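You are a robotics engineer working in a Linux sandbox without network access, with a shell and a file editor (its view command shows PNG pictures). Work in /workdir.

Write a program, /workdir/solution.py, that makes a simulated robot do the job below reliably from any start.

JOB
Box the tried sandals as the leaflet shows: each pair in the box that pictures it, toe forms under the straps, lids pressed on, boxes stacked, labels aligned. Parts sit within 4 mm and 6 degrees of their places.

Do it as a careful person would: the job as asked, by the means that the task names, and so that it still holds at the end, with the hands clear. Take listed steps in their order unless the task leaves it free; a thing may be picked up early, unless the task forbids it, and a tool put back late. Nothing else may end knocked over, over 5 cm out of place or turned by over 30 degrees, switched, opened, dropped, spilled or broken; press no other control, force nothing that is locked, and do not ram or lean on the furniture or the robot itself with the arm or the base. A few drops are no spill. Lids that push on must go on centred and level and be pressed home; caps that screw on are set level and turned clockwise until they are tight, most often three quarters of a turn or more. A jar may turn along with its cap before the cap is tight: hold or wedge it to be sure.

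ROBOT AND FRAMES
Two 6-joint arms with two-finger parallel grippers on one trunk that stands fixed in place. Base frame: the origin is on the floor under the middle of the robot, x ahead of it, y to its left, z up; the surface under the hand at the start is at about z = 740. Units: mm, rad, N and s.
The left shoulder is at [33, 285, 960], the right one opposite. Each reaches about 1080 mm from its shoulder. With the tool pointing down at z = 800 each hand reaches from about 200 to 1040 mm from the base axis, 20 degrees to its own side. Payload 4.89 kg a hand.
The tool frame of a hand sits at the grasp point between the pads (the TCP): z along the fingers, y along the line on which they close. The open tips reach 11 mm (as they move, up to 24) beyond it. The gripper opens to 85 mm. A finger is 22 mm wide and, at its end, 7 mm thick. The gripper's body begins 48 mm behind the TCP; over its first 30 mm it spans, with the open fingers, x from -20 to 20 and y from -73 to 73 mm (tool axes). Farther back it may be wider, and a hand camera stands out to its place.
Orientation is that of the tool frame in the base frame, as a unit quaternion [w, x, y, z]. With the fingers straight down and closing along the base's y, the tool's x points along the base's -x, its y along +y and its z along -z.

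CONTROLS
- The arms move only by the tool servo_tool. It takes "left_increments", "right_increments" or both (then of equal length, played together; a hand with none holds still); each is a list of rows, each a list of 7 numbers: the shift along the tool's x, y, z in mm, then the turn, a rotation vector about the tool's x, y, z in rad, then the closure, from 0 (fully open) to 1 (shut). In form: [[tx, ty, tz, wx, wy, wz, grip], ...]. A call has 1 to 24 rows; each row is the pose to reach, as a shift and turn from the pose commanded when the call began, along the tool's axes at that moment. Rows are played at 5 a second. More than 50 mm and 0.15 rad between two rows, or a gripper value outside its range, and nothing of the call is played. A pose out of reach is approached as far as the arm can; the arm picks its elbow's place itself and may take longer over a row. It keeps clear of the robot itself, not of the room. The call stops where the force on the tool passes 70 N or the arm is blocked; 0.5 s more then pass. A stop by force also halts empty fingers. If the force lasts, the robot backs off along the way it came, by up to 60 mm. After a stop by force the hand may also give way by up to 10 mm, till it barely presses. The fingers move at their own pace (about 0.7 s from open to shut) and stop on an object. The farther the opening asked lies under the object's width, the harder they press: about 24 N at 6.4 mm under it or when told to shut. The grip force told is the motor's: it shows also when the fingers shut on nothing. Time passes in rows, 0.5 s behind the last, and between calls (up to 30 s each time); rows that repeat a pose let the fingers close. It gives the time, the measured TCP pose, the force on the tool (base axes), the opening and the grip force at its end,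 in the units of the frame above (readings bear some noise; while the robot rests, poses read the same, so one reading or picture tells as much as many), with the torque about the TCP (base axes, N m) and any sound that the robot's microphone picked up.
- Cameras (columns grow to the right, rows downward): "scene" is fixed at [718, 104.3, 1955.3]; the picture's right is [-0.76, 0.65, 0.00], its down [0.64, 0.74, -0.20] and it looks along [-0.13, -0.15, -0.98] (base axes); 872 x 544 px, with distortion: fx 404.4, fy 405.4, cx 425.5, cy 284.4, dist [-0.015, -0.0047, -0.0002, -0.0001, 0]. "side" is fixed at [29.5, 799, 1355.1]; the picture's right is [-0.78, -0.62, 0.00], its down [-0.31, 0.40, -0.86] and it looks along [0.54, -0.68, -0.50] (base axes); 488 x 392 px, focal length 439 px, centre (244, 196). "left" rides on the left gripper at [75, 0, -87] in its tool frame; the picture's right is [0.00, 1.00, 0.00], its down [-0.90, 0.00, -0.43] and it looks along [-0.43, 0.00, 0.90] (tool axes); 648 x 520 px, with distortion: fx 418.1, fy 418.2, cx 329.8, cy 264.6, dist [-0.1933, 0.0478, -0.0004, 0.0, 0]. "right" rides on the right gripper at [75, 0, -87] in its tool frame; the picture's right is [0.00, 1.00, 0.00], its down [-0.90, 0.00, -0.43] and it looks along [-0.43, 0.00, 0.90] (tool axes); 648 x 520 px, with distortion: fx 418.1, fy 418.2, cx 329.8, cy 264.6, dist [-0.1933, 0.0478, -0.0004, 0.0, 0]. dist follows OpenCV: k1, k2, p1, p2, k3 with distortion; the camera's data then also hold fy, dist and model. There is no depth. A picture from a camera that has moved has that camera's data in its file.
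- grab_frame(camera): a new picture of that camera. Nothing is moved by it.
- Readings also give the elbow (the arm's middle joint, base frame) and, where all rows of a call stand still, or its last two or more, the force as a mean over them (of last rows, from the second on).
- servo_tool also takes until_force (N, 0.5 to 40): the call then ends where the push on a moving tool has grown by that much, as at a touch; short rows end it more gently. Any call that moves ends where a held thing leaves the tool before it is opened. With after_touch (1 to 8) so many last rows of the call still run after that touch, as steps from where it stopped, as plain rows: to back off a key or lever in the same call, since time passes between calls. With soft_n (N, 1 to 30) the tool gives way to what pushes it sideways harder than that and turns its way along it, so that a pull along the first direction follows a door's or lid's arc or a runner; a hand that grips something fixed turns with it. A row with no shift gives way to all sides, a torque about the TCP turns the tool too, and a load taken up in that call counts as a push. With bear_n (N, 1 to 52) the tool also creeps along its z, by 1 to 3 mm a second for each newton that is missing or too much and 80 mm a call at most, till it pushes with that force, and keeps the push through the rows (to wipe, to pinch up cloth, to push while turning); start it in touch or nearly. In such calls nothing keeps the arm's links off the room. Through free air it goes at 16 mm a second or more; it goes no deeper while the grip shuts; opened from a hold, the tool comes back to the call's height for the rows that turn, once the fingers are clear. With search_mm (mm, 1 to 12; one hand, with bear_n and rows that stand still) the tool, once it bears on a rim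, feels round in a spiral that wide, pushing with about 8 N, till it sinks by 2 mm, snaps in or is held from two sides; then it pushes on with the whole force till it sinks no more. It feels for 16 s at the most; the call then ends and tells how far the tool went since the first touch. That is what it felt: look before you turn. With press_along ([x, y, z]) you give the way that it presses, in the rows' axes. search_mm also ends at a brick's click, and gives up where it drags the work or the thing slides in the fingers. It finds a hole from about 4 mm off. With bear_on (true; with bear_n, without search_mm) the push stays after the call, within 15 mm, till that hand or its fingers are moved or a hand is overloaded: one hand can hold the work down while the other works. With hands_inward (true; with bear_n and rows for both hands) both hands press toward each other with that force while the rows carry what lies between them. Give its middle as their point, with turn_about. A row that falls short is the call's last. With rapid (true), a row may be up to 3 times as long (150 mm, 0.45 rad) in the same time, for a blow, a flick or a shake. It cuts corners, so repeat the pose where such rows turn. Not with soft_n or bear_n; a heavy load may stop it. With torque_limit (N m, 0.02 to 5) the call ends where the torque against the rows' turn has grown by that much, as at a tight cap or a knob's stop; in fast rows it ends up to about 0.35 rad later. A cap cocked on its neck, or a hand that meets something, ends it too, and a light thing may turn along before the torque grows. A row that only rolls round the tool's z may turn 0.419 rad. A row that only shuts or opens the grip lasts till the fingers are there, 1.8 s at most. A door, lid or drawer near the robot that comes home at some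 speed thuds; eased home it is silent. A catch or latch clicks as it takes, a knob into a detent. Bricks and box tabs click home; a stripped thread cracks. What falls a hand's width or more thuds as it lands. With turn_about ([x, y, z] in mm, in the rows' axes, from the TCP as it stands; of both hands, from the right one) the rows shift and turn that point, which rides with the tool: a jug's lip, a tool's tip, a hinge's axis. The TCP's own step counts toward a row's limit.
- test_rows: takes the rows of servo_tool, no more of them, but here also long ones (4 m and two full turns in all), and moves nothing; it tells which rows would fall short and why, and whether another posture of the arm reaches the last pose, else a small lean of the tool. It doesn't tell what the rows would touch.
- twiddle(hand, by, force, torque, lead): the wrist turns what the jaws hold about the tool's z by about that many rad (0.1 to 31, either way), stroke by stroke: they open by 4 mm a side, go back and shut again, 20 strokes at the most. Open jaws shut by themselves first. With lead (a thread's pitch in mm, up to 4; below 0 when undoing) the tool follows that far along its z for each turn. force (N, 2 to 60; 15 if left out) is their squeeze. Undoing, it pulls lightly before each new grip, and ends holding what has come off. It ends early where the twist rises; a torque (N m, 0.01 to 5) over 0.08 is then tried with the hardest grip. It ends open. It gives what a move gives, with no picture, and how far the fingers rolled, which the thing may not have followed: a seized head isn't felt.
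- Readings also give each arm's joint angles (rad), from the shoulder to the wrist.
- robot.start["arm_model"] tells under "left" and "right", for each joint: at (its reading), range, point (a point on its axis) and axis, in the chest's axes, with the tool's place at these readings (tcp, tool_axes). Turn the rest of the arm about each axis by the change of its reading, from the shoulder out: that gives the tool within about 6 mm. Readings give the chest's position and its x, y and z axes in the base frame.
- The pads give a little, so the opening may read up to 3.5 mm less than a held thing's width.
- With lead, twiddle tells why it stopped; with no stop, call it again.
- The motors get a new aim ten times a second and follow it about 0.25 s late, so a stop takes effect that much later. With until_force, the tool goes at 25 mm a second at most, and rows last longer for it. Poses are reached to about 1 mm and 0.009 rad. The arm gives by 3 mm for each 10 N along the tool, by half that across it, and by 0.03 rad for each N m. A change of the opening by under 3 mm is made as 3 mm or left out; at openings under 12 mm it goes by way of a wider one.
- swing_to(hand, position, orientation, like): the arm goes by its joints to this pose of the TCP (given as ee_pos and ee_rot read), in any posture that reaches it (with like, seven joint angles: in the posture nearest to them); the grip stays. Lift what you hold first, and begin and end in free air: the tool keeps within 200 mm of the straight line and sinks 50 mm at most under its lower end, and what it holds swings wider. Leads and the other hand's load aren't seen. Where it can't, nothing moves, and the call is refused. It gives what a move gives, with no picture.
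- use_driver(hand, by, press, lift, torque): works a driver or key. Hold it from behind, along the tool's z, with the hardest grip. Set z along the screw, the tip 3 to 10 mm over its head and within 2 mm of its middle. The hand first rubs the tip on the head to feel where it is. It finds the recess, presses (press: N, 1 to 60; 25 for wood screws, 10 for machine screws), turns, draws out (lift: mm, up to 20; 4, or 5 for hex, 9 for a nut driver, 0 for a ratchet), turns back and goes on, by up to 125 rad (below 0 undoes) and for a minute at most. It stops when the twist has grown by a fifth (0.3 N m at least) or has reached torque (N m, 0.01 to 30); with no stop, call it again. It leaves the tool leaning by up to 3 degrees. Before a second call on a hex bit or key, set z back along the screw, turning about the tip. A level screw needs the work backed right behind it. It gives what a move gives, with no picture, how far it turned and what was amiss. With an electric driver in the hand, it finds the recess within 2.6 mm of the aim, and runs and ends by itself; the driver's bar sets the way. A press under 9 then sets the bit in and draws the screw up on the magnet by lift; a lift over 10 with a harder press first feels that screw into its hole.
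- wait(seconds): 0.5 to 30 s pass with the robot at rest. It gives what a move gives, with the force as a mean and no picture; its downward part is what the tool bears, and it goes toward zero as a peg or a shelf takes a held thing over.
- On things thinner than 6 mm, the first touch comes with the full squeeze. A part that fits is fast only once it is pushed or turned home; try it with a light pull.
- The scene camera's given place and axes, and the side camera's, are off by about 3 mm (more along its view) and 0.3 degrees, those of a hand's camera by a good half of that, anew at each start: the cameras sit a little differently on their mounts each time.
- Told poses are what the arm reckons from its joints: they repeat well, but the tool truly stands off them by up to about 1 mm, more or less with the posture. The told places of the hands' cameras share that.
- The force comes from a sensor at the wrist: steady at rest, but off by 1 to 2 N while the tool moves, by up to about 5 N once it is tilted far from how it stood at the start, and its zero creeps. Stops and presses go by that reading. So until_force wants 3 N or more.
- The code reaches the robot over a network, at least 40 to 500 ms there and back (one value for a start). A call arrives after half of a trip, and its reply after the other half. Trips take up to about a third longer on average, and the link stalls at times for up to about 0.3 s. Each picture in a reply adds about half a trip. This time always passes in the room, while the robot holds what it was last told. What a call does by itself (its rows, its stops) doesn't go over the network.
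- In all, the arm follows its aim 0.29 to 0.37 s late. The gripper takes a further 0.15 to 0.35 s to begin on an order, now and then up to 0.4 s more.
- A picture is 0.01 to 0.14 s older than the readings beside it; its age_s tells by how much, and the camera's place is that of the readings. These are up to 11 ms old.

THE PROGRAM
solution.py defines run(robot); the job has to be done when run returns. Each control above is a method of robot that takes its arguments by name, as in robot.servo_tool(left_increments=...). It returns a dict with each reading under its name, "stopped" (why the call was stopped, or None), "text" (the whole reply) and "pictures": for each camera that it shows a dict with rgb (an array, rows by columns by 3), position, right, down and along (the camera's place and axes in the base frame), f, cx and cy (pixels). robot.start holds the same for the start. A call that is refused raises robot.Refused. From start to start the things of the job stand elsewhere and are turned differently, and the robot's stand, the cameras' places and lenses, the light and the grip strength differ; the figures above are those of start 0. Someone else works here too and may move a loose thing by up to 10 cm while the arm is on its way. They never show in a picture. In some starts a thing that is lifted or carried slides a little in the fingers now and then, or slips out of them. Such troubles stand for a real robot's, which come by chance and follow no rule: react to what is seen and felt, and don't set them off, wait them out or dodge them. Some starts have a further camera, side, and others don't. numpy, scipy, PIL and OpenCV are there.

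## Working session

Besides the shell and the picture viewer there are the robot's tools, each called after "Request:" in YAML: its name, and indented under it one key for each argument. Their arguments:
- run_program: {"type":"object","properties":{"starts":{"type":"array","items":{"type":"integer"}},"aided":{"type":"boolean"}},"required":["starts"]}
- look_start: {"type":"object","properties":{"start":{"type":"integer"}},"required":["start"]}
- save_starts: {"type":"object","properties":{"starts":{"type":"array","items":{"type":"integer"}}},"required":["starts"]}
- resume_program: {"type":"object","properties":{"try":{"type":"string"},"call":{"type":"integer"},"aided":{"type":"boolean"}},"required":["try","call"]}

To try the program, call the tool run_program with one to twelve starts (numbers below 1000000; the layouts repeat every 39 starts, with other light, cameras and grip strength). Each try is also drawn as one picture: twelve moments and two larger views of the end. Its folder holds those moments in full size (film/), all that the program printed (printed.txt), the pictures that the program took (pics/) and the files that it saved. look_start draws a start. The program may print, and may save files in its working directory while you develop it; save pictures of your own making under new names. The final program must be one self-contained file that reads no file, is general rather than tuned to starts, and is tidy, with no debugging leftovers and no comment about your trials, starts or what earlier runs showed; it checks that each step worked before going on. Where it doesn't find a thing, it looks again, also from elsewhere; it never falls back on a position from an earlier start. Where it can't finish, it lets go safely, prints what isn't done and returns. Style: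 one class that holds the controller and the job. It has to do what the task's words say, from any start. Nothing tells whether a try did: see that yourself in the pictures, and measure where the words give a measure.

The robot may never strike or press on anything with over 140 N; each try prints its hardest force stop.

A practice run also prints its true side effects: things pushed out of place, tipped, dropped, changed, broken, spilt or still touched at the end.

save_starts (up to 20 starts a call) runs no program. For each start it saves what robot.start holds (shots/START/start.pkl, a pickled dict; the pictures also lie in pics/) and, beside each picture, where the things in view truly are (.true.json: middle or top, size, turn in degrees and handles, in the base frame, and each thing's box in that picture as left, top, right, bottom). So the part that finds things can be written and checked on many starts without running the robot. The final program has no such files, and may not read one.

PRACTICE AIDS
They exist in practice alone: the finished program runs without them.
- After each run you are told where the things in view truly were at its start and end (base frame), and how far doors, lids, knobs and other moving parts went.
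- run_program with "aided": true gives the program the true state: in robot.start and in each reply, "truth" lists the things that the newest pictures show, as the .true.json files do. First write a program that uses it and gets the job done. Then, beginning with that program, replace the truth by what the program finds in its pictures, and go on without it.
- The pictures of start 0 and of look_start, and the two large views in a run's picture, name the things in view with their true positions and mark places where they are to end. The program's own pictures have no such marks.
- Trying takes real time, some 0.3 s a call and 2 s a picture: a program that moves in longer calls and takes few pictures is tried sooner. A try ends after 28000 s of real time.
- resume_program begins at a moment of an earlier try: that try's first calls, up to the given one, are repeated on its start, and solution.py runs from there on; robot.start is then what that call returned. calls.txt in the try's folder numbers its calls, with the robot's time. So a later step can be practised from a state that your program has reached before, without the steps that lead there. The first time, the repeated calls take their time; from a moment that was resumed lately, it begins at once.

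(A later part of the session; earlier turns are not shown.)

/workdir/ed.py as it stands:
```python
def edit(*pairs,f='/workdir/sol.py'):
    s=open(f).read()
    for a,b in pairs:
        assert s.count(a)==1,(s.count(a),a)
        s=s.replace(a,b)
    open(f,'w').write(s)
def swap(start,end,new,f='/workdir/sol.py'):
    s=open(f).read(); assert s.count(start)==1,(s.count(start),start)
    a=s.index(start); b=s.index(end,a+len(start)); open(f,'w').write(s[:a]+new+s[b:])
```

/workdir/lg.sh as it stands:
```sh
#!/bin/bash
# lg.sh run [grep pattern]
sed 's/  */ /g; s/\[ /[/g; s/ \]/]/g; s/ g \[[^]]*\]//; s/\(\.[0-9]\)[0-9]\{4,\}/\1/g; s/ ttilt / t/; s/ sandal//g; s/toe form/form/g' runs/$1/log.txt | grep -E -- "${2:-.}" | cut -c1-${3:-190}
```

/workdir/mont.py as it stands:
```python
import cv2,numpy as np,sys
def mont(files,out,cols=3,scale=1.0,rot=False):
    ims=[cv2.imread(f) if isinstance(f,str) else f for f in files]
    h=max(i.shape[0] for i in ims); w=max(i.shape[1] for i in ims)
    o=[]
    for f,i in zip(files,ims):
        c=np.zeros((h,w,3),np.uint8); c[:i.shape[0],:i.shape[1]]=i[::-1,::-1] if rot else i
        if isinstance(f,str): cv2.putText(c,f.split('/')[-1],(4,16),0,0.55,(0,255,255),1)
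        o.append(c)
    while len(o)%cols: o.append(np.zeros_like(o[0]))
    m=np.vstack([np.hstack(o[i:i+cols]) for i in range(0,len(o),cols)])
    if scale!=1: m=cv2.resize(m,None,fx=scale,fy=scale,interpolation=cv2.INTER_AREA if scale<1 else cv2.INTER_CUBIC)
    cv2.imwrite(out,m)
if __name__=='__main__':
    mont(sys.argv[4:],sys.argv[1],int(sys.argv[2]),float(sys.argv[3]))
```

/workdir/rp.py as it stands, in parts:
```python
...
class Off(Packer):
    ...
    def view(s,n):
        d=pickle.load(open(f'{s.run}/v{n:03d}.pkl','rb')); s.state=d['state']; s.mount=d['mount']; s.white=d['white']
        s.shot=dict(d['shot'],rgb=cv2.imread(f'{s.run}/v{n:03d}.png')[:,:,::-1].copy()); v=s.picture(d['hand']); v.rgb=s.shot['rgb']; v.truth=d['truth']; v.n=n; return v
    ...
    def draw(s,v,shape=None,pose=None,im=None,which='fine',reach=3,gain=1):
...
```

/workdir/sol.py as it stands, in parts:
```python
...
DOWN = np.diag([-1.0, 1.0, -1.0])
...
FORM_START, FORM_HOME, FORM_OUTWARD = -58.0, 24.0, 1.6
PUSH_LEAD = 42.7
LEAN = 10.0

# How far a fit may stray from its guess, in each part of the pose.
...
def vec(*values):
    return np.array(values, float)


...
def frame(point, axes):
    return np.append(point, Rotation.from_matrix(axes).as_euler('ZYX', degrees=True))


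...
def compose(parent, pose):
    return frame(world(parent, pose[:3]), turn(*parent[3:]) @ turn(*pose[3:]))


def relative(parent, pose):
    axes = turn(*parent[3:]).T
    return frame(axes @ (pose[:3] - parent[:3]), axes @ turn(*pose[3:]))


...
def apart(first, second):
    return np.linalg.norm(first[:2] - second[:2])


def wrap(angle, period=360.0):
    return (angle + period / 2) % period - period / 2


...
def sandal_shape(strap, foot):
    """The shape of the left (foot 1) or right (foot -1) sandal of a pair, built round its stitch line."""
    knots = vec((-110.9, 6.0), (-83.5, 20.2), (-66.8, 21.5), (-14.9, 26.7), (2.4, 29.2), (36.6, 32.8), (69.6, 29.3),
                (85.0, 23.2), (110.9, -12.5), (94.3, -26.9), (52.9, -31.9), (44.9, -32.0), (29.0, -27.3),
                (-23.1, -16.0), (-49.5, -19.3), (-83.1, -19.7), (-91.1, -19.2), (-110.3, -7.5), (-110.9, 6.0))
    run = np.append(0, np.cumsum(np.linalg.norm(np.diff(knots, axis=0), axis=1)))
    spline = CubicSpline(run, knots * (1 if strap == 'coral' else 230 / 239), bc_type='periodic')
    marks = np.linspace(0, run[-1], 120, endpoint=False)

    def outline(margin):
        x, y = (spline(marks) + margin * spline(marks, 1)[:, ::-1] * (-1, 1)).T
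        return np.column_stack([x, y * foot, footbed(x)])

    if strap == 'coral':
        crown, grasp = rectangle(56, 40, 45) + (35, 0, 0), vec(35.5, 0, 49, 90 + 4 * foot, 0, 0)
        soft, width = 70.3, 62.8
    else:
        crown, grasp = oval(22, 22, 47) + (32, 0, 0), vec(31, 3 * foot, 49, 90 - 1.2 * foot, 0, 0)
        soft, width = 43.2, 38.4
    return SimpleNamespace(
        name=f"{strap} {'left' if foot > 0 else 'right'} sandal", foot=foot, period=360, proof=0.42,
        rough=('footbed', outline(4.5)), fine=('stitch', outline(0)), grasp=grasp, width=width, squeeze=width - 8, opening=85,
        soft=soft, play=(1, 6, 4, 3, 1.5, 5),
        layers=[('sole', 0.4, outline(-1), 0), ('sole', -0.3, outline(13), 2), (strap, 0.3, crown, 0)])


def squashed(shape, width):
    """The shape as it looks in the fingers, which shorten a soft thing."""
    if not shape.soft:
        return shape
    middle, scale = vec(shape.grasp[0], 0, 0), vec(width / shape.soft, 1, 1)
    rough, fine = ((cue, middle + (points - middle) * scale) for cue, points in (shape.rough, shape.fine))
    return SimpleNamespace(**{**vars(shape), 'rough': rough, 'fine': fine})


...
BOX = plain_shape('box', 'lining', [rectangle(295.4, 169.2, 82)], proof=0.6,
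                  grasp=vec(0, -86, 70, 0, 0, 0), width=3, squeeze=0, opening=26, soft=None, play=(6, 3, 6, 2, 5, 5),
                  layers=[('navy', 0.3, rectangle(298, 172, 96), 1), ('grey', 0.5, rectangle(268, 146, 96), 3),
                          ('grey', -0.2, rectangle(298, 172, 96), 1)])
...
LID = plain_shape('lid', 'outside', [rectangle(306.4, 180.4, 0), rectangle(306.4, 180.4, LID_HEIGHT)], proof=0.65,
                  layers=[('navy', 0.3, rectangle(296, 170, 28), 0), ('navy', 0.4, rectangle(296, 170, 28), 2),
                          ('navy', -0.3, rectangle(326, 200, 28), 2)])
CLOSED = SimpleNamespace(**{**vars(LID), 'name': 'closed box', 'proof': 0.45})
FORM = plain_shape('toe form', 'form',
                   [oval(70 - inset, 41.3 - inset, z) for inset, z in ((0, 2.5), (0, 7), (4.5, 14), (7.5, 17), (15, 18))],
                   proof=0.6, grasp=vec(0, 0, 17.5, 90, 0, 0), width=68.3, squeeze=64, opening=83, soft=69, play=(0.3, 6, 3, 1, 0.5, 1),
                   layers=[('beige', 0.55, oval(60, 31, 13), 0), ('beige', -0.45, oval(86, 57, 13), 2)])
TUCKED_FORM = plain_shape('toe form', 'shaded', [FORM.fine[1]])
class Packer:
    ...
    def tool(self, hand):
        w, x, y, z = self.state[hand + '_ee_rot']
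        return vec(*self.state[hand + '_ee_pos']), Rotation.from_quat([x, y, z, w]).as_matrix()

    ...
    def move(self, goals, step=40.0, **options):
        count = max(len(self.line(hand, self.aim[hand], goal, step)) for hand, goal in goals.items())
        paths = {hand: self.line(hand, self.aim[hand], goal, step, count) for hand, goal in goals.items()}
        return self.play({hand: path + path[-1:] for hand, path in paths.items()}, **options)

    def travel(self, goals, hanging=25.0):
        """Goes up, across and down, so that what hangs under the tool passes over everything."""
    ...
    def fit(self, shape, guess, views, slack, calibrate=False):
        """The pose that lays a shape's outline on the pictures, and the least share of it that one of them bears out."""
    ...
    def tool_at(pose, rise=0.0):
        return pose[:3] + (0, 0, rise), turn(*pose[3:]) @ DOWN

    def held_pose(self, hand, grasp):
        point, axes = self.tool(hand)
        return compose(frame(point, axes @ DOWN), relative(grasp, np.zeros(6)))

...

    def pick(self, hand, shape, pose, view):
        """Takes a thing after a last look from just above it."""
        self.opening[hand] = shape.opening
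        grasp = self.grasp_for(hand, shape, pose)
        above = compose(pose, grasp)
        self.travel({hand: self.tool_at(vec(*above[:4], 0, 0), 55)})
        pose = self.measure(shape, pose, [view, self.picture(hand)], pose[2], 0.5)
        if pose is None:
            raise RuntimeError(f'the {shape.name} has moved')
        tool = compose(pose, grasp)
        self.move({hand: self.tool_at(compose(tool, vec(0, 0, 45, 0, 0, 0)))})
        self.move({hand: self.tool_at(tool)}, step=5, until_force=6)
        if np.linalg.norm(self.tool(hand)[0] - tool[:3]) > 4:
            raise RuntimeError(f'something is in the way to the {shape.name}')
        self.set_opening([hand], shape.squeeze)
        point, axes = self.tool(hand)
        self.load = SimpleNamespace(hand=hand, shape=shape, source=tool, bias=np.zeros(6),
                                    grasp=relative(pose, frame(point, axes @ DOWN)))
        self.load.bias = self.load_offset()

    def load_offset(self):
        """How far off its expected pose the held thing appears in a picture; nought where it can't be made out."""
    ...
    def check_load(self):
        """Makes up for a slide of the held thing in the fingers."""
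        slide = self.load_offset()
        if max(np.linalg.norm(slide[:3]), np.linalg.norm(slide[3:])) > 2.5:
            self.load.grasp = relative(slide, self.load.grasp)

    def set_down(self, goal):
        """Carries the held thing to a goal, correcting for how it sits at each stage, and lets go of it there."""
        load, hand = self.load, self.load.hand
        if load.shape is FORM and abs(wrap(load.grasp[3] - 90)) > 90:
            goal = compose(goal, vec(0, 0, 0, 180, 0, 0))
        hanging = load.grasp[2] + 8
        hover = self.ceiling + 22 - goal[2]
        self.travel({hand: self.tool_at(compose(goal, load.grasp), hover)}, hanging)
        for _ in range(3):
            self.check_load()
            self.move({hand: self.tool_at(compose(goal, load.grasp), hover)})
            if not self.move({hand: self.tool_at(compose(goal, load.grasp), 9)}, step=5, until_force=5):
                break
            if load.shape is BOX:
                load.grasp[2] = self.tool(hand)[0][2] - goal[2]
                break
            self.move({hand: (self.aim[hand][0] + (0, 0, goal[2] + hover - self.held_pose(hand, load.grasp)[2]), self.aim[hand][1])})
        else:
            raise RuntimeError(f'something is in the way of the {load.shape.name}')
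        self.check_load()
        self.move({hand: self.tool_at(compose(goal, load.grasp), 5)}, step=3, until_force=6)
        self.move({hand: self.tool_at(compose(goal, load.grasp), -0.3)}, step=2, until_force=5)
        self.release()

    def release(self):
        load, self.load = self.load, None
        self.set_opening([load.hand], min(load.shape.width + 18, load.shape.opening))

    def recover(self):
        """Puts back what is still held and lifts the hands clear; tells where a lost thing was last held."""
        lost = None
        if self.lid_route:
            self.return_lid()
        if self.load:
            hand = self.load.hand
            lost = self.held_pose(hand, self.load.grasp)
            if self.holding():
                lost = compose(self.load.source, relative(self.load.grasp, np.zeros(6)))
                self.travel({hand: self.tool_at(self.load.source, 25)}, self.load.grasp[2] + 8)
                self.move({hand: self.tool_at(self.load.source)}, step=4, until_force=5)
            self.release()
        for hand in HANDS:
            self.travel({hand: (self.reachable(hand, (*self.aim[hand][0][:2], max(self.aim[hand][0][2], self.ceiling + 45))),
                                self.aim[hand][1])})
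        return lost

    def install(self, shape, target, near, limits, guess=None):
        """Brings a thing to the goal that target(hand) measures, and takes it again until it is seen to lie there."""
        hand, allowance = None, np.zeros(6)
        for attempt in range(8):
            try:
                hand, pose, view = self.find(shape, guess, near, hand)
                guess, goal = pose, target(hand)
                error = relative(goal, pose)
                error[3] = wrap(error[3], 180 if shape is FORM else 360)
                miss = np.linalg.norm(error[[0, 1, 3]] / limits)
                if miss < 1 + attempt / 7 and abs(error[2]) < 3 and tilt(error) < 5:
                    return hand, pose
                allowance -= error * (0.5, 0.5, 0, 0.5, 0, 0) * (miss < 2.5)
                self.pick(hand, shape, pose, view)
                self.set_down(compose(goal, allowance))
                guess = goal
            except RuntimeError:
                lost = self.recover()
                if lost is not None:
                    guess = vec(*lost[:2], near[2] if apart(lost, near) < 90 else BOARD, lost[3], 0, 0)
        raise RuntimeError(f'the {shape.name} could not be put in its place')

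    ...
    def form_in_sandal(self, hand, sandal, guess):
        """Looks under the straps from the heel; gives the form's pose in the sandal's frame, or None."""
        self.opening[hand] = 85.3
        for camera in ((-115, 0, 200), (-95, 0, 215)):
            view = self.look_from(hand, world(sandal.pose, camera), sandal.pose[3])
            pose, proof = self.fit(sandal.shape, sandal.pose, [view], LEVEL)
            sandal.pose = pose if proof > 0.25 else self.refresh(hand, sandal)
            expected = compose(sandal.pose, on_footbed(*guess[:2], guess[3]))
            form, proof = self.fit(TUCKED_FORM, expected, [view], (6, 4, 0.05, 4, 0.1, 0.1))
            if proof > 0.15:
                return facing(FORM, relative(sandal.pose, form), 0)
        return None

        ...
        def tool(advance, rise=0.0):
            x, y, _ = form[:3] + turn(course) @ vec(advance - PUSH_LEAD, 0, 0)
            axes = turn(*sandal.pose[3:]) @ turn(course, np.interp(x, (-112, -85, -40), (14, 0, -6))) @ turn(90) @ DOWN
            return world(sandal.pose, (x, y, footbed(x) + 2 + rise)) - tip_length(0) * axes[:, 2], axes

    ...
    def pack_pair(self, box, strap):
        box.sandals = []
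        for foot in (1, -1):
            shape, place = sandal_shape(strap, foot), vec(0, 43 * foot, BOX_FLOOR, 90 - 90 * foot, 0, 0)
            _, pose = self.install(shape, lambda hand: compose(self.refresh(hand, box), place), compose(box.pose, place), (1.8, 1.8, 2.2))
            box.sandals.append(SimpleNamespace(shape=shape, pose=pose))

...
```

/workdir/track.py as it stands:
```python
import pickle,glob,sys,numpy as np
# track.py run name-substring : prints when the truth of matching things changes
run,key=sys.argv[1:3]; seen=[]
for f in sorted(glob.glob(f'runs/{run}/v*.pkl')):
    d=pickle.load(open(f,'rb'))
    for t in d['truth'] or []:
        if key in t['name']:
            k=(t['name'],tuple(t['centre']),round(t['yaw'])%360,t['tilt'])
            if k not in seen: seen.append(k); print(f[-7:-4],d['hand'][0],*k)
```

View /workdir/tmp/m.png

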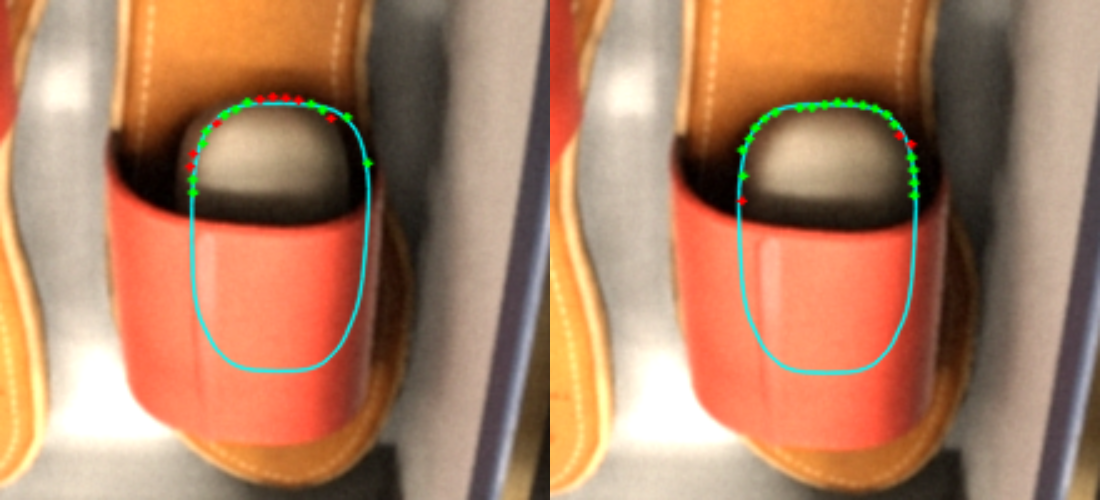

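```bash
cd /workdir && cp sol.py tmp/sol_036.py && cat > tmp/e.py <<'E'
from ed import *
edit(
("""        soft=soft, play=(1, 6, 4, 3, 1.5, 5),
""","""        soft=soft, play=(1, 6, 4, 3, 1.5, 5), least_slide=0.7,
"""),
("""def squashed(shape, width):""","""def variant(shape, **changes):
    return SimpleNamespace(**{**vars(shape), **changes})


def squashed(shape, width):"""),
("""    return SimpleNamespace(**{**vars(shape), 'rough': rough, 'fine': fine})""","""    return variant(shape, rough=rough, fine=fine)"""),
("""CLOSED = SimpleNamespace(**{**vars(LID), 'name': 'closed box', 'proof': 0.45})""","""CLOSED = variant(LID, name='closed box', proof=0.45)"""),
("""opening=26, soft=None, play=(6, 3, 6, 2, 5, 5),""","""opening=26, soft=None, play=(6, 3, 6, 2, 5, 5), least_slide=2.5,"""),
("""play=(0.3, 6, 3, 1, 0.5, 1),""","""play=(0.3, 6, 3, 1, 0.5, 1), least_slide=2.5,"""),
("""        self.load = SimpleNamespace(hand=hand, shape=shape, source=tool, bias=np.zeros(6),
                                    grasp=relative(pose, frame(point, axes @ DOWN)))
        self.load.bias = self.load_offset()
""","""        self.load = SimpleNamespace(hand=hand, shape=shape, home=home, bias=np.zeros(6),
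                                    grasp=relative(pose, frame(point, axes @ DOWN)))
        if shape in (FORM, BOX):
            self.load.bias = self.load_offset()
        else:
            self.check_load()
"""),
("""    def pick(self, hand, shape, pose, view):
        \"\"\"Takes a thing after a last look from just above it.\"\"\"""","""    def pick(self, hand, shape, pose, view, home):
        \"\"\"Takes a thing after a last look from just above it; home is where to put it back if it can't be placed.\"\"\""""),
("""np.linalg.norm(slide[3:])) > 2.5:""","""np.linalg.norm(slide[3:])) > self.load.shape.least_slide:"""),
("""            form, proof = self.fit(TUCKED_FORM, expected, [view], (6, 4, 0.05, 4, 0.1, 0.1))
""","""            form, proof = max((self.fit(TUCKED_FORM, expected, [view], (6, slack, 0.05, slack, 0.1, 0.1)) for slack in (1.5, 4)),
                              key=lambda result: result[1])
"""),
("""            box.sandals.append(SimpleNamespace(shape=shape, pose=pose))""","""            box.sandals.append(SimpleNamespace(shape=variant(shape, proof=0.3), pose=pose))"""),
("""        hand, allowance = None, np.zeros(6)
""","""        hand, home, allowance = None, None, np.zeros(6)
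"""),
("""                self.pick(hand, shape, pose, view)
""","""                if home is None or miss > 20:
                    home = pose
                self.pick(hand, shape, pose, view, home)
"""),
)
swap("    def set_down(self, goal):","    def release(self):",'''    def set_down(self, goal):
        """Carries the held thing to a goal, correcting for how it sits at each stage, and lets go of it there."""
        def over(rise, aside=0.0):
            return {hand: self.tool_at(compose(compose(goal, vec(0, aside, 0, 0, 0, 0)), load.grasp), rise)}

        load, hand = self.load, self.load.hand
        if load.shape is FORM and abs(wrap(load.grasp[3] - 90)) > 90:
            goal = compose(goal, vec(0, 0, 0, 180, 0, 0))
        hover, berth = self.ceiling + 22 - goal[2], 0 if load.shape in (FORM, BOX) else -SANDAL_BERTH
        self.travel(over(hover, berth), load.grasp[2] + 8)
        for _ in range(3):
            self.check_load()
            self.move(over(hover, berth))
            if not self.move(over(9, berth), step=5, until_force=5):
                break
            if load.shape is BOX:
                load.grasp[2] = self.tool(hand)[0][2] - goal[2]
                break
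            point, axes = self.aim[hand]
            self.move({hand: (point + (0, 0, goal[2] + hover - self.held_pose(hand, load.grasp)[2]), axes)})
        else:
            raise RuntimeError(f'something is in the way of the {load.shape.name}')
        self.check_load()
        self.move(over(5), step=3, until_force=6)
        self.move(over(-0.3), step=2, until_force=5)
        self.release()

''')
edit(("""                lost = compose(self.load.source, relative(self.load.grasp, np.zeros(6)))
                self.travel({hand: self.tool_at(self.load.source, 25)}, self.load.grasp[2] + 8)
                self.move({hand: self.tool_at(self.load.source)}, step=4, until_force=5)
""","""                lost, tool = self.load.home, compose(self.load.home, self.load.grasp)
                self.travel({hand: self.tool_at(tool, 25)}, self.load.grasp[2] + 8)
                self.move({hand: self.tool_at(tool)}, step=4, until_force=5)
"""),
("PUSH_LEAD = 42.7\n","PUSH_LEAD = 42.7\nSANDAL_BERTH = 6.0\n"))
E
python - < tmp/e.py; grep -n "miss" sol.py
```

```text
704:                miss = np.linalg.norm(error[[0, 1, 3]] / limits)
705:                if miss < 1 + attempt / 7 and abs(error[2]) < 3 and tilt(error) < 5:
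707:                allowance -= error * (0.5, 0.5, 0, 0.5, 0, 0) * (miss < 2.5)
708:                if home is None or miss > 20:
```

```bash
cd /workdir && python - <<'E'
from ed import *
edit(("if home is None or miss > 20:","if home is None or apart(pose, goal) > 150:"))
E
cat sol.py wrap.py > solution.py && python -c "import solution" && rm -f log.txt
```

```text
(no output)
```

Request:
run_program:
  starts: [38,1,25,4,17,22]
  aided: true

```text
start 38: the program ran to its end; ended at 669 s after 263 calls; force stops 0; side effects: none; picture: runs/037_start38/film.png
truly, at the start (base frame, mm): coral slide sandal middle [501.0, -405.0, 774.0], turned -143.0 degrees; toe form middle [765.0, 458.0, 758.0], turned -47.0 degrees; coral slide sandal middle [587.0, 320.0, 775.0], turned 177.0 degrees; toe form middle [759.0, -353.0, 758.0], turned 56.0 degrees; lagoon sandal box middle [590.0, -63.0, 797.0], turned -90.0 degrees; teal cross-strap sandal middle [563.0, 430.0, 774.0], turned -177.0 degrees; toe form middle [905.0, 458.0, 758.0], turned -70.0 degrees; teal cross-strap sandal middle [587.0, -230.0, 774.0], turned 3.0 degrees; toe form middle [927.0, -369.0, 758.0], turned -10.0 degrees; navy box lid middle [862.0, 217.0, 763.0], turned 180.0 degrees; navy box lid middle [862.0, -127.0, 763.0], turned 180.0 degrees; coral sandal box middle [590.0, 153.0, 797.0], turned -90.0 degrees; returns board middle [690.0, 45.0, 744.0], turned -90.0 degrees
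truly, at the end (base frame, mm): coral slide sandal middle [590.0, 195.0, 779.0], turned 0.0 degrees; toe form middle [615.0, 197.0, 774.0], turned -3.0 degrees; coral slide sandal middle [591.0, 110.0, 779.0], turned 179.0 degrees; toe form middle [759.0, -353.0, 758.0], turned 56.0 degrees; lagoon sandal box middle [619.0, 77.0, 895.0], turned -84.0 degrees; teal cross-strap sandal middle [566.0, 430.0, 774.0], turned -172.0 degrees; toe form middle [569.0, 111.0, 774.0], turned -180.0 degrees; teal cross-strap sandal middle [587.0, -230.0, 774.0], turned 3.0 degrees; toe form middle [927.0, -369.0, 758.0], turned -10.0 degrees; navy box lid middle [591.0, 152.0, 833.0], turned -90.0 degrees; navy box lid middle [862.0, -127.0, 763.0], turned 180.0 degrees
   EXC in set_down c257 v83: something is in the way of the teal left sandal
   EXC in recover c259 v83: stopped in row 17 (left hand): the held thing left the tool; the commanded pose is now the measured one
Stopped: stopped in row 17 (left hand): the held thing left the tool; the commanded pose is now the measured one. Not done: boxing the teal pair, the teal pair's toe forms, the second lid, squaring up the stack.
calls 263 pictures 83 time 669 cpu 34

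start 1: the program ran to its end; ended at 1189 s after 420 calls; force stops 0; side effects: none; picture: runs/037_start1/film.png
truly, at the start (base frame, mm): coral slide sandal middle [317.0, -563.0, 774.0], turned 88.0 degrees; toe form middle [592.0, 321.0, 758.0], turned -54.0 degrees; coral slide sandal middle [387.0, 171.0, 775.0], turned 177.0 degrees; toe form middle [434.0, -476.0, 758.0], turned 165.0 degrees; lagoon sandal box middle [390.0, -213.0, 797.0], turned -90.0 degrees; teal cross-strap sandal middle [363.0, 303.0, 774.0], turned 162.0 degrees; toe form middle [727.0, 295.0, 758.0], turned 28.0 degrees; teal cross-strap sandal middle [387.0, -380.0, 774.0], turned 3.0 degrees; toe form middle [687.0, -534.0, 758.0], turned 165.0 degrees; navy box lid middle [662.0, 67.0, 763.0], turned -180.0 degrees; navy box lid middle [662.0, -277.0, 763.0], turned -180.0 degrees; coral sandal box middle [390.0, 3.0, 797.0], turned -90.0 degrees; number one cube middle [530.0, -634.0, 754.0], turned -88.0 degrees; number nine cube middle [592.0, -634.0, 754.0], turned -89.0 degrees; number three cube middle [654.0, -634.0, 754.0], turned -92.0 degrees; returns board middle [490.0, -105.0, 744.0], turned -90.0 degrees
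truly, at the end (base frame, mm): coral slide sandal middle [390.0, 46.0, 779.0], turned 1.0 degrees; toe form middle [415.0, 48.0, 774.0], turned 2.0 degrees; coral slide sandal middle [390.0, -39.0, 779.0], turned 180.0 degrees; toe form middle [415.0, 50.0, 872.0], turned 2.0 degrees; lagoon sandal box middle [390.0, 2.0, 895.0], turned -90.0 degrees; teal cross-strap sandal middle [390.0, 45.0, 876.0], turned 0.0 degrees; toe form middle [365.0, -40.0, 774.0], turned -4.0 degrees; toe form middle [370.0, -38.0, 872.0], turned 179.0 degrees; navy box lid middle [391.0, 2.0, 833.0], turned -90.0 degrees; navy box lid middle [390.0, 2.0, 931.0], turned -90.0 degrees; number one cube middle [530.0, -634.0, 754.0], turned -88.0 degrees; number nine cube middle [530.0, -696.0, 754.0], turned -94.0 degrees; number nine cube middle [592.0, -634.0, 754.0], turned -89.0 degrees; number two cube middle [530.0, -758.0, 754.0], turned -85.0 degrees; number two cube middle [592.0, -696.0, 754.0], turned -98.0 degrees
calls 420 pictures 126 time 1189 cpu 50

start 25: the program ran to its end; ended at 1138 s after 442 calls; force stops 0; side effects: none; picture: runs/037_start25/film.png
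truly, at the start (base frame, mm): coral slide sandal middle [363.0, -489.0, 775.0], turned -3.0 degrees; toe form middle [587.0, 326.0, 758.0], turned 170.0 degrees; coral slide sandal middle [387.0, 171.0, 775.0], turned 177.0 degrees; toe form middle [552.0, -529.0, 758.0], turned 113.0 degrees; lagoon sandal box middle [390.0, -213.0, 797.0], turned -90.0 degrees; teal cross-strap sandal middle [350.0, 311.0, 774.0], turned 166.0 degrees; toe form middle [765.0, 308.0, 756.0], turned 68.0 degrees; teal cross-strap sandal middle [387.0, -380.0, 774.0], turned 3.0 degrees; toe form middle [738.0, -526.0, 758.0], turned 21.0 degrees; navy box lid middle [662.0, 67.0, 763.0], turned -180.0 degrees; navy box lid middle [662.0, -277.0, 763.0], turned -180.0 degrees; number one cube middle [530.0, -634.0, 754.0], turned -88.0 degrees; coral sandal box middle [390.0, 3.0, 797.0], turned -90.0 degrees; number nine cube middle [592.0, -634.0, 754.0], turned -89.0 degrees; boxing leaflet middle [878.0, -91.0, 873.0], turned -90.0 degrees; number three cube middle [654.0, -634.0, 754.0], turned -92.0 degrees
truly, at the end (base frame, mm): coral slide sandal middle [389.0, 46.0, 779.0], turned 1.0 degrees; toe form middle [412.0, 48.0, 872.0], turned 180.0 degrees; lagoon sandal box middle [391.0, 2.0, 895.0], turned -89.0 degrees; teal cross-strap sandal middle [389.0, 47.0, 876.0], turned 1.0 degrees; toe form middle [368.0, -39.0, 774.0], turned -5.0 degrees; teal cross-strap sandal middle [391.0, -41.0, 876.0], turned -179.0 degrees; toe form middle [368.0, -42.0, 872.0], turned -1.0 degrees; navy box lid middle [390.0, 3.0, 833.0], turned -90.0 degrees; navy box lid middle [391.0, 2.0, 931.0], turned -89.0 degrees; number one cube middle [530.0, -634.0, 754.0], turned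 -88.0 degrees; number nine cube middle [530.0, -696.0, 754.0], turned -94.0 degrees; number nine cube middle [592.0, -634.0, 754.0], turned -89.0 degrees; number two cube middle [530.0, -758.0, 754.0], turned -85.0 degrees; number two cube middle [592.0, -696.0, 754.0], turned -98.0 degrees
   EXC in square_up c438 v136: a move was refused: row 1 steps farther than a row can; nothing moved
Stopped: a move was refused: row 1 steps farther than a row can; nothing moved. Not done: squaring up the stack.
calls 441 pictures 136 time 1138 cpu 51

start 4: the program ran to its end; ended at 1212 s after 491 calls; force stops 0; side effects: none; picture: runs/037_start4/film.png
truly, at the start (base frame, mm): coral slide sandal middle [529.0, -305.0, 775.0], turned 176.0 degrees; toe form middle [710.0, 501.0, 758.0], turned -49.0 degrees; coral slide sandal middle [537.0, 370.0, 775.0], turned 177.0 degrees; toe form middle [720.0, -340.0, 758.0], turned -121.0 degrees; lagoon sandal box middle [540.0, -13.0, 797.0], turned -90.0 degrees; teal cross-strap sandal middle [483.0, 502.0, 774.0], turned -5.0 degrees; toe form middle [891.0, 481.0, 758.0], turned -93.0 degrees; teal cross-strap sandal middle [537.0, -180.0, 774.0], turned 3.0 degrees; toe form middle [820.0, -352.0, 757.0], turned 155.0 degrees; navy box lid middle [812.0, 267.0, 763.0], turned 180.0 degrees; navy box lid middle [812.0, -77.0, 763.0], turned 180.0 degrees; number one cube middle [680.0, -434.0, 754.0], turned -88.0 degrees; number nine cube middle [742.0, -434.0, 754.0], turned -89.0 degrees; coral sandal box middle [540.0, 203.0, 797.0], turned -90.0 degrees; number three cube middle [804.0, -434.0, 754.0], turned -92.0 degrees; number nine cube middle [680.0, -496.0, 754.0], turned -94.0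 degrees
truly, at the end (base frame, mm): coral slide sandal middle [539.0, 246.0, 779.0], turned 0.0 degrees; toe form middle [564.0, 249.0, 774.0], turned -2.0 degrees; coral slide sandal middle [540.0, 161.0, 779.0], turned 180.0 degrees; lagoon sandal box middle [540.0, 202.0, 895.0], turned -90.0 degrees; teal cross-strap sandal middle [539.0, 246.0, 876.0], turned 1.0 degrees; toe form middle [516.0, 159.0, 774.0], turned 178.0 degrees; toe form middle [521.0, 160.0, 872.0], turned -180.0 degrees; navy box lid middle [540.0, 203.0, 833.0], turned -90.0 degrees; navy box lid middle [540.0, 202.0, 931.0], turned -90.0 degrees
   EXC in pick c138 v50: the toe form has moved
calls 491 pictures 151 time 1212 cpu 54

start 17: the program ran to its end; ended at 1087 s after 417 calls; force stops 0; side effects: none; picture: runs/037_start17/film.png
truly, at the start (base frame, mm): coral slide sandal middle [477.0, -350.0, 774.0], turned -37.0 degrees; toe form middle [691.0, 512.0, 758.0], turned 90.0 degrees; coral slide sandal middle [537.0, 370.0, 775.0], turned 177.0 degrees; toe form middle [711.0, -299.0, 758.0], turned -173.0 degrees; lagoon sandal box middle [540.0, -13.0, 797.0], turned -90.0 degrees; teal cross-strap sandal middle [513.0, 480.0, 774.0], turned -177.0 degrees; toe form middle [820.0, 480.0, 758.0], turned -1.0 degrees; teal cross-strap sandal middle [537.0, -180.0, 774.0], turned 3.0 degrees; toe form middle [895.0, -335.0, 758.0], turned 167.0 degrees; navy box lid middle [812.0, 267.0, 763.0], turned 180.0 degrees; navy box lid middle [812.0, -77.0, 763.0], turned 180.0 degrees; coral sandal box middle [540.0, 203.0, 797.0], turned -90.0 degrees; returns board middle [640.0, 95.0, 744.0], turned -90.0 degrees; number one cube middle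 [680.0, -434.0, 754.0], turned -88.0 degrees; number nine cube middle [742.0, -434.0, 754.0], turned -89.0 degrees; number nine cube middle [680.0, -496.0, 754.0], turned -94.0 degrees
truly, at the end (base frame, mm): coral slide sandal middle [539.0, 245.0, 779.0], turned 1.0 degrees; toe form middle [562.0, 248.0, 774.0], turned 179.0 degrees; toe form middle [504.0, 13.0, 827.0], turned -18.0 degrees; lagoon sandal box middle [456.0, -2.0, 838.0], turned -103.0 degrees; teal cross-strap sandal middle [475.0, 20.0, 832.0], turned -15.0 degrees; teal cross-strap sandal middle [456.0, -32.0, 794.0], turned 163.0 degrees; toe form middle [432.0, -24.0, 791.0], turned -15.0 degrees; navy box lid middle [540.0, 203.0, 833.0], turned -90.0 degrees; navy box lid middle [446.0, 23.0, 922.0], turned 167.0 degrees
   EXC in fit_lid c397 v119: the lid is not between the hands
   EXC in take_lid c410 v122: the lid is not between the hands
   EXC in lid_on c413 v122: stopped in row 4 (left hand): the held thing left the tool; the commanded pose is now the measured one
Stopped: stopped in row 4 (left hand): the held thing left the tool; the commanded pose is now the measured one. Not done: the second lid, squaring up the stack.
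calls 417 pictures 122 time 1087 cpu 50

start 22: the program ran to its end; ended at 1257 s after 476 calls; force stops 0; side effects: none; picture: runs/037_start22/film.png
truly, at the start (base frame, mm): coral slide sandal middle [363.0, -290.0, 775.0], turned -3.0 degrees; toe form middle [578.0, 516.0, 758.0], turned 95.0 degrees; coral slide sandal middle [387.0, 370.0, 775.0], turned 177.0 degrees; toe form middle [570.0, -345.0, 758.0], turned 64.0 degrees; lagoon sandal box middle [390.0, -13.0, 797.0], turned -90.0 degrees; teal cross-strap sandal middle [363.0, 480.0, 774.0], turned -177.0 degrees; toe form middle [737.0, 518.0, 758.0], turned 126.0 degrees; teal cross-strap sandal middle [387.0, -180.0, 774.0], turned 3.0 degrees; toe form middle [752.0, -304.0, 758.0], turned -67.0 degrees; navy box lid middle [662.0, 267.0, 763.0], turned 180.0 degrees; navy box lid middle [662.0, -77.0, 763.0], turned 180.0 degrees; returns board middle [490.0, 95.0, 744.0], turned -90.0 degrees; number one cube middle [530.0, -434.0, 754.0], turned -88.0 degrees; number nine cube middle [592.0, -434.0, 754.0], turned -89.0 degrees; number three cube middle [654.0, -434.0, 754.0], turned -92.0 degrees; coral sandal box middle [390.0, 203.0, 797.0], turned -90.0 degrees
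truly, at the end (base frame, mm): coral slide sandal middle [390.0, 245.0, 779.0], turned 0.0 degrees; toe form middle [416.0, 249.0, 774.0], turned 176.0 degrees; coral slide sandal middle [390.0, 160.0, 779.0], turned 179.0 degrees; lagoon sandal box middle [392.0, 203.0, 895.0], turned -90.0 degrees; teal cross-strap sandal middle [391.0, 247.0, 876.0], turned 0.0 degrees; toe form middle [368.0, 160.0, 774.0], turned -2.0 degrees; toe form middle [370.0, 162.0, 872.0], turned -4.0 degrees; navy box lid middle [391.0, 202.0, 833.0], turned -90.0 degrees; navy box lid middle [392.0, 203.0, 931.0], turned -90.0 degrees; number two cube middle [530.0, -558.0, 754.0], turned -85.0 degrees; number nine cube middle [530.0, -620.0, 754.0], turned -90.0 degrees; number nine cube middle [530.0, -496.0, 754.0], turned -94.0 degrees; number one cube middle [530.0, -434.0, 754.0], turned -88.0 degrees; number one cube middle [592.0, -558.0, 754.0], turned -95.0 degrees; number seven cube middle [592.0, -620.0, 754.0], turned -93.0 degrees; number two cube middle [592.0, -496.0, 754.0], turned -98.0 degrees
   EXC in set_down c285 v93: stopped in row 6 (right hand): the held thing left the tool; the commanded pose is now the measured one
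calls 476 pictures 146 time 1257 cpu 54
```

```bash
cd /workdir && ./lg.sh 037_start38 . 230 | sed -n '/> stack/,$p' | grep -v '^ *fit' | cut -c1-60,61-330 | sed 's/stopped in row \([0-9]*\).*as far along as t/row \1/' ; python track.py 037_start38 teal; python track.py 037_start38 lagoon
```

```text
 > stack c211 t548 (box, box)
 > find c211 t548 (closed box, [590.9 152.2 818. -0.4 -0. -0.], [590.9 152.2 818. -0.4 -0. -0.], right, 130)
 < find (right, [591.2 150.4 818. -0.3 0. 0.], v70)
 > install c214 t558 (box, [591.2 150.4 847. -0.3 0. 0.], (1.6, 1.6, 1), [589.5 -65.3 749. -0.1 0. -0.])
 > find c214 t558 (box, [589.5 -65.3 749. -0.1 0. -0.], [591.2 150.4 847. -0.3 0. 0.], None)
 < find (right, [590.4 -64.8 749. -0. 0. -0.], v71)
 > pick c216 t562 (right, box, [590.4 -64.8 749. -0. 0. -0.], v71, [590.4 -64.8 749. -0. 0. -0.])
 > load_offset c221 t574 ()
 < load_offset [-0. -0.1 -0. -0. 0. 0.3]
 < pick w 2.9 [0.8 0.4 0.7] grasp [-0.3 -85.5 69.6 -0.1 -0.3 -0.1]
 > set_down c222 t574 ([591.2 150.4 847. -0.3 0. 0.])
 > load_offset c223 t579 ()
 < load_offset [0. 0. 0. -0.1 0. -0.1]
 > load_offset c226 t587 ()
 < load_offset [0. 0.1 0. -0. 0. -0.3]
 > find c230 t592 (box, [591.2 150.4 847. -0.3 0. 0.], [591.2 150.4 847. -0.3 0. 0.], right)
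 < find (right, [591.5 149. 847. -0.3 0. -0.], v76)
 < install (right, [591.5 149. 847. -0.3 0. -0.])
 > install c232 t597 (teal left, [591.7 192. 851. -0.3 0. -0.], (1.8, 1.8, 2.2))
 > find c232 t597 (teal left, None, [591.7 192. 851. -0.3 0. -0.], None)
 < find (left, [563.4 429.8 749. -177.2 0. 0.], v77)
 > find c235 t611 (box, [591.5 149. 847. -0.3 0. -0.], [591.5 149. 847. -0.3 0. -0.], left, 130)
 < find (left, [591.5 150.7 847. -0.4 -0. -0.], v78)
 > pick c237 t615 (left, teal left, [563.4 429.8 749. -177.2 0. 0.], v77, [563.4 429.8 749. -177.2 0. 0.])
 > load_offset c242 t628 ()
 < load_offset [-0.3 -0.5 0.6 -0.4 0.2 0.5]
 < pick w 37.4 [-0.7 -0.7 0.1] grasp [30.9 4.1 48.5 89.2 0.4 0.]
 > set_down c243 t628 ([591.8 193.7 851. -0.4 -0. -0.])
 > load_offset c245 t637 ()
 < load_offset [0. -0. -0. 0. -0. 0.]
 !stop 248 row 4h ('l', [623.1, 191.8, 1005.9], [-0.8, -0.4, -1.2], 36.7)
 > load_offset c249 t641 ()
 < load_offset [0. -0. -0. 0. -0. 0.]
 !stop 252 row 4h ('l', [622.0, 192.0, 1005.7], [-0.9, -0.1, -1.6], 36.7)
 > load_offset c253 t646 ()
 < load_offset [0. -0. -0. 0. -0. 0.]
 !stop 256 row 4h ('l', [622.4, 192.0, 1005.8], [-0.6, -0.4, -1.0], 36.7)
 EXC in set_down c257 v83: something is in the way of the teal left
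 > recover c257 t650 ()
 !stop 259 stopped in row 17 (left hand): the held thing left the tool; the commanded pose is now the measured one ('l', [533.0, 424.3, 822.1], [-0.9, -0.2, 0.0], 29.9)
 EXC in recover c259 v83: stopped in row 17 (left hand): the held thing left the tool; the commanded pose is now the measured one
 > recover c259 t658 ()
 < recover [563.8 430. 773.8 -177.4 0.2 -0.2]
calls 263 pictures 83 time 669 cpu 34
001 l teal cross-strap sandal (563.0, 430.0, 774.0) 183 0
001 l teal cross-strap sandal (587.0, -230.0, 774.0) 3 0
080 l teal cross-strap sandal (564.0, 430.0, 774.0) 182 0
081 l teal cross-strap sandal (598.0, 188.0, 977.0) 0 18
082 l teal cross-strap sandal (598.0, 188.0, 977.0) 0 17
083 l teal cross-strap sandal (598.0, 188.0, 977.0) 359 18
001 l lagoon sandal box (590.0, -63.0, 797.0) 270 0
073 r lagoon sandal box (591.0, -64.0, 797.0) 270 0
074 r lagoon sandal box (591.0, 150.0, 1015.0) 270 0
075 r lagoon sandal box (591.0, 150.0, 903.0) 270 0
076 r lagoon sandal box (591.0, 151.0, 895.0) 270 0
081 l lagoon sandal box (619.0, 78.0, 895.0) 276 0
083 l lagoon sandal box (619.0, 77.0, 895.0) 276 0
```

View /workdir/runs/037_start38/film.png

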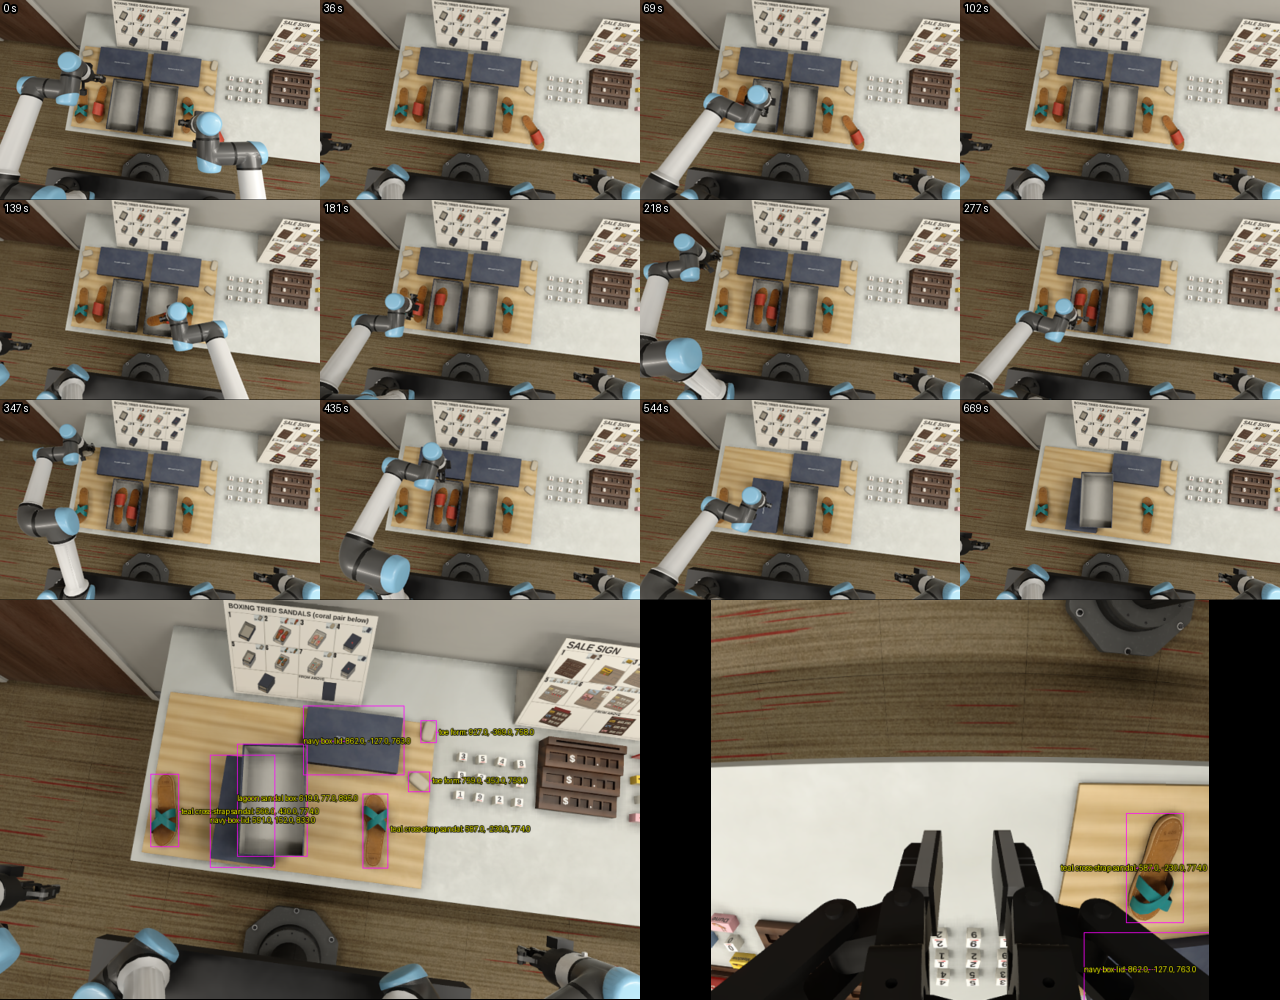

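```bash
cd /workdir && python - <<'E'
from rp import *
o=Off('037_start38'); mont([o.draw(o.view(n),gain=1.3) for n in (79,80,81)],'tmp/m.png',3,0.7)
E
for r in 1 25 4 17 22; do echo == $r; python track.py 037_start$r 'teal' | awk '{print $1,$2,$6,$7,$8,$9,$10}' | tr '\n' ';'; echo; ./lg.sh 037_start$r 'pick w|< load_off' | tail -22 | head -8; done
```

```text
== 1
001 l (363.0, 303.0, 774.0) 162 0;001 l (387.0, -380.0, 774.0) 3 0;080 l (364.0, 303.0, 774.0) 161 0;081 l (391.0, 42.0, 993.0) 2 7;082 l (390.0, 39.0, 886.0) 0 2;083 l (390.0, 46.0, 876.0) 0 0;088 r (388.0, -379.0, 774.0) 3 0;089 r (392.0, -33.0, 993.0) 181 2;090 r (391.0, -35.0, 884.0) 180 1;091 r (391.0, -39.0, 876.0) 180 0;099 r (390.0, 45.0, 876.0) 0 0;099 r (391.0, -40.0, 876.0) 180 0;
 < load_offset [-0. -0. 0. -0. 0. 0.]
 < load_offset [0. -2.6 3.7 -0.3 0. 0.4]
 < load_offset [0. -0. 0. 0. 0. 0.]
 < pick w 2.9 [-0.1 -0.3 0.1] grasp [0.5 -86.4 69.6 0.3 0.1 0.]
 < load_offset [-0. 0. -0. 0.4 0. -0.2]
 < load_offset [-0. 0.1 -0. 0.4 0. -0.2]
 < load_offset [-0.1 0.8 -1.4 -2.3 -0.7 7.6]
 < pick w 38.5 [0. -0.2 1.7] grasp [31.2 9.8 50.5 91.1 7.6 0.5]
== 25
001 l (350.0, 311.0, 774.0) 166 0;001 l (387.0, -380.0, 774.0) 3 0;080 l (351.0, 311.0, 774.0) 165 0;081 l (390.0, 42.0, 991.0) 2 7;082 l (389.0, 39.0, 884.0) 0 1;083 l (389.0, 46.0, 876.0) 0 0;088 r (386.0, -380.0, 774.0) 3 0;089 r (390.0, -37.0, 994.0) 180 3;090 r (389.0, -37.0, 884.0) 180 1;091 r (390.0, -43.0, 876.0) 181 0;135 r (389.0, 46.0, 876.0) 1 0;135 r (390.0, -42.0, 876.0) 181 0;136 r (389.0, 47.0, 876.0) 1 0;136 r (391.0, -41.0, 876.0) 181 0;
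 < load_offset [0. -0. -0. 0. -0. 0.1]
 < load_offset [-0. -0. -0. -0. 0. 0.]
 < load_offset [-0.3 -0.2 0.1 -1.9 -0.7 7.4]
 < pick w 38.4 [-0.1 -0.5 0.1] grasp [31.4 10.9 47.9 90.5 7.3 0.6]
 < load_offset [-0.1 0.3 0.5 1.2 1. -6.1]
 < load_offset [0.2 0.1 -0.2 0. 0.1 -0.1]
 < load_offset [-0.6 1.2 -1.3 0.7 0.3 2.7]
 < pick w 38.9 [0. 0.6 1.9] grasp [31.6 -1.6 51.6 90.4 2.7 -0.5]
== 4
001 l (483.0, 502.0, 774.0) 355 0;001 l (537.0, -180.0, 774.0) 3 0;086 l (539.0, 240.0, 993.0) 0 1;087 l (539.0, 239.0, 886.0) 1 1;088 l (539.0, 246.0, 876.0) 1 0;093 r (538.0, -181.0, 774.0) 3 0;094 r (542.0, 166.0, 993.0) 180 2;095 r (541.0, 166.0, 886.0) 179 2;096 r (542.0, 161.0, 876.0) 180 0;108 r (539.0, 246.0, 875.0) 1 0;140 l (538.0, 246.0, 876.0) 1 0;140 l (541.0, 161.0, 876.0) 180 0;
 < load_offset [-0.5 -0. 0.3 0.3 -0.1 0.3]
 < load_offset [-0.1 0.2 0.1 0.3 -0. 0.3]
 < load_offset [1.3 0.4 -1. 0.1 -0.1 1.8]
 < pick w 38.8 [-0.5 0.3 1.8] grasp [30.1 -2.6 50.3 91. 2. 0.2]
 < load_offset [-1. 0.9 -0.6 0.5 0.8 0.3]
 < load_offset [-0.1 -0.1 0.1 -0.1 -0.1 -0.1]
 < load_offset [0. -0. -0.6 0. -0. 0.]
 < pick w 68.2 [-0.6 0. -0.2] grasp [0.3 0.1 17.8 -90.1 -0. 0.]
== 17
001 l (513.0, 480.0, 774.0) 183 0;001 l (537.0, -180.0, 774.0) 3 0;079 l (539.0, 238.0, 991.0) 0 1;080 l (541.0, 239.0, 883.0) 0 1;081 l (540.0, 244.0, 876.0) 0 0;086 r (536.0, -182.0, 774.0) 3 0;087 r (540.0, 163.0, 992.0) 181 1;088 r (541.0, 164.0, 884.0) 180 1;089 r (540.0, 245.0, 876.0) 0 0;089 r (541.0, 159.0, 876.0) 180 0;120 l (540.0, 158.0, 876.0) 180 0;
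 < load_offset [-0. 2.3 2.7 -0.2 -0. -0.2]
 < load_offset [0. -1.5 -1.8 0.4 0.1 0.]
 < load_offset [0. -0.1 -0. 0.3 -0.1 0.4]
 < pick w 2.7 [-0.2 0.2 0.7] grasp [0.4 -85.9 69.8 0.1 0. -0.1]
 < load_offset [-0. 0. 0. 0.1 -0. -0.]
 < load_offset [-0. 0.1 0. 0.1 -0. -0.2]
 < load_offset [0.2 0.6 -0.2 -0.2 0.1 1.2]
 < pick w 38.1 [0.3 0.1 3.8] grasp [30.4 4. 50.1 89.2 1. -0.2]
== 22
001 l (363.0, 480.0, 774.0) 183 0;001 l (387.0, -180.0, 774.0) 3 0;085 l (364.0, 481.0, 774.0) 182 0;086 l (390.0, 240.0, 986.0) 0 1;087 l (390.0, 240.0, 885.0) 0 2;088 l (391.0, 247.0, 876.0) 0 0;093 r (388.0, -181.0, 774.0) 3 0;094 r (400.0, -210.0, 774.0) 1 0;098 r (401.0, -210.0, 774.0) 1 0;099 r (392.0, 164.0, 993.0) 180 2;100 r (392.0, 166.0, 886.0) 180 2;101 r (392.0, 160.0, 876.0) 180 0;124 r (392.0, 160.0, 875.0) 180 0;137 l (390.0, 247.0, 876.0) 0 0;137 l (391.0, 160.0, 876.0) 180 0;
 < load_offset [-0.1 0.4 -1.3 -1.1 0.5 1.7]
 < pick w 40.0 [-0.8 -0.4 1.7] grasp [29.7 4.3 50.9 89.7 1.6 -0.7]
 < load_offset [-0.1 -0.1 -6.4 0.3 -0. 0.5]
 < load_offset [-0. -0.2 -0.5 -0. 0. 0.1]
 < load_offset [0.6 0.3 -1.5 0.5 -0.2 1.8]
 < pick w 39.6 [0.6 0. 1.4] grasp [31.1 -1.7 50.7 90.8 1.7 -0.1]
 < load_offset [0.8 0.7 -1.4 0.1 -0.3 1.8]
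 < pick w 39.6 [1.2 0.4 1.1] grasp [31.1 -1.9 51.2 90.9 1.8 0.2]
```

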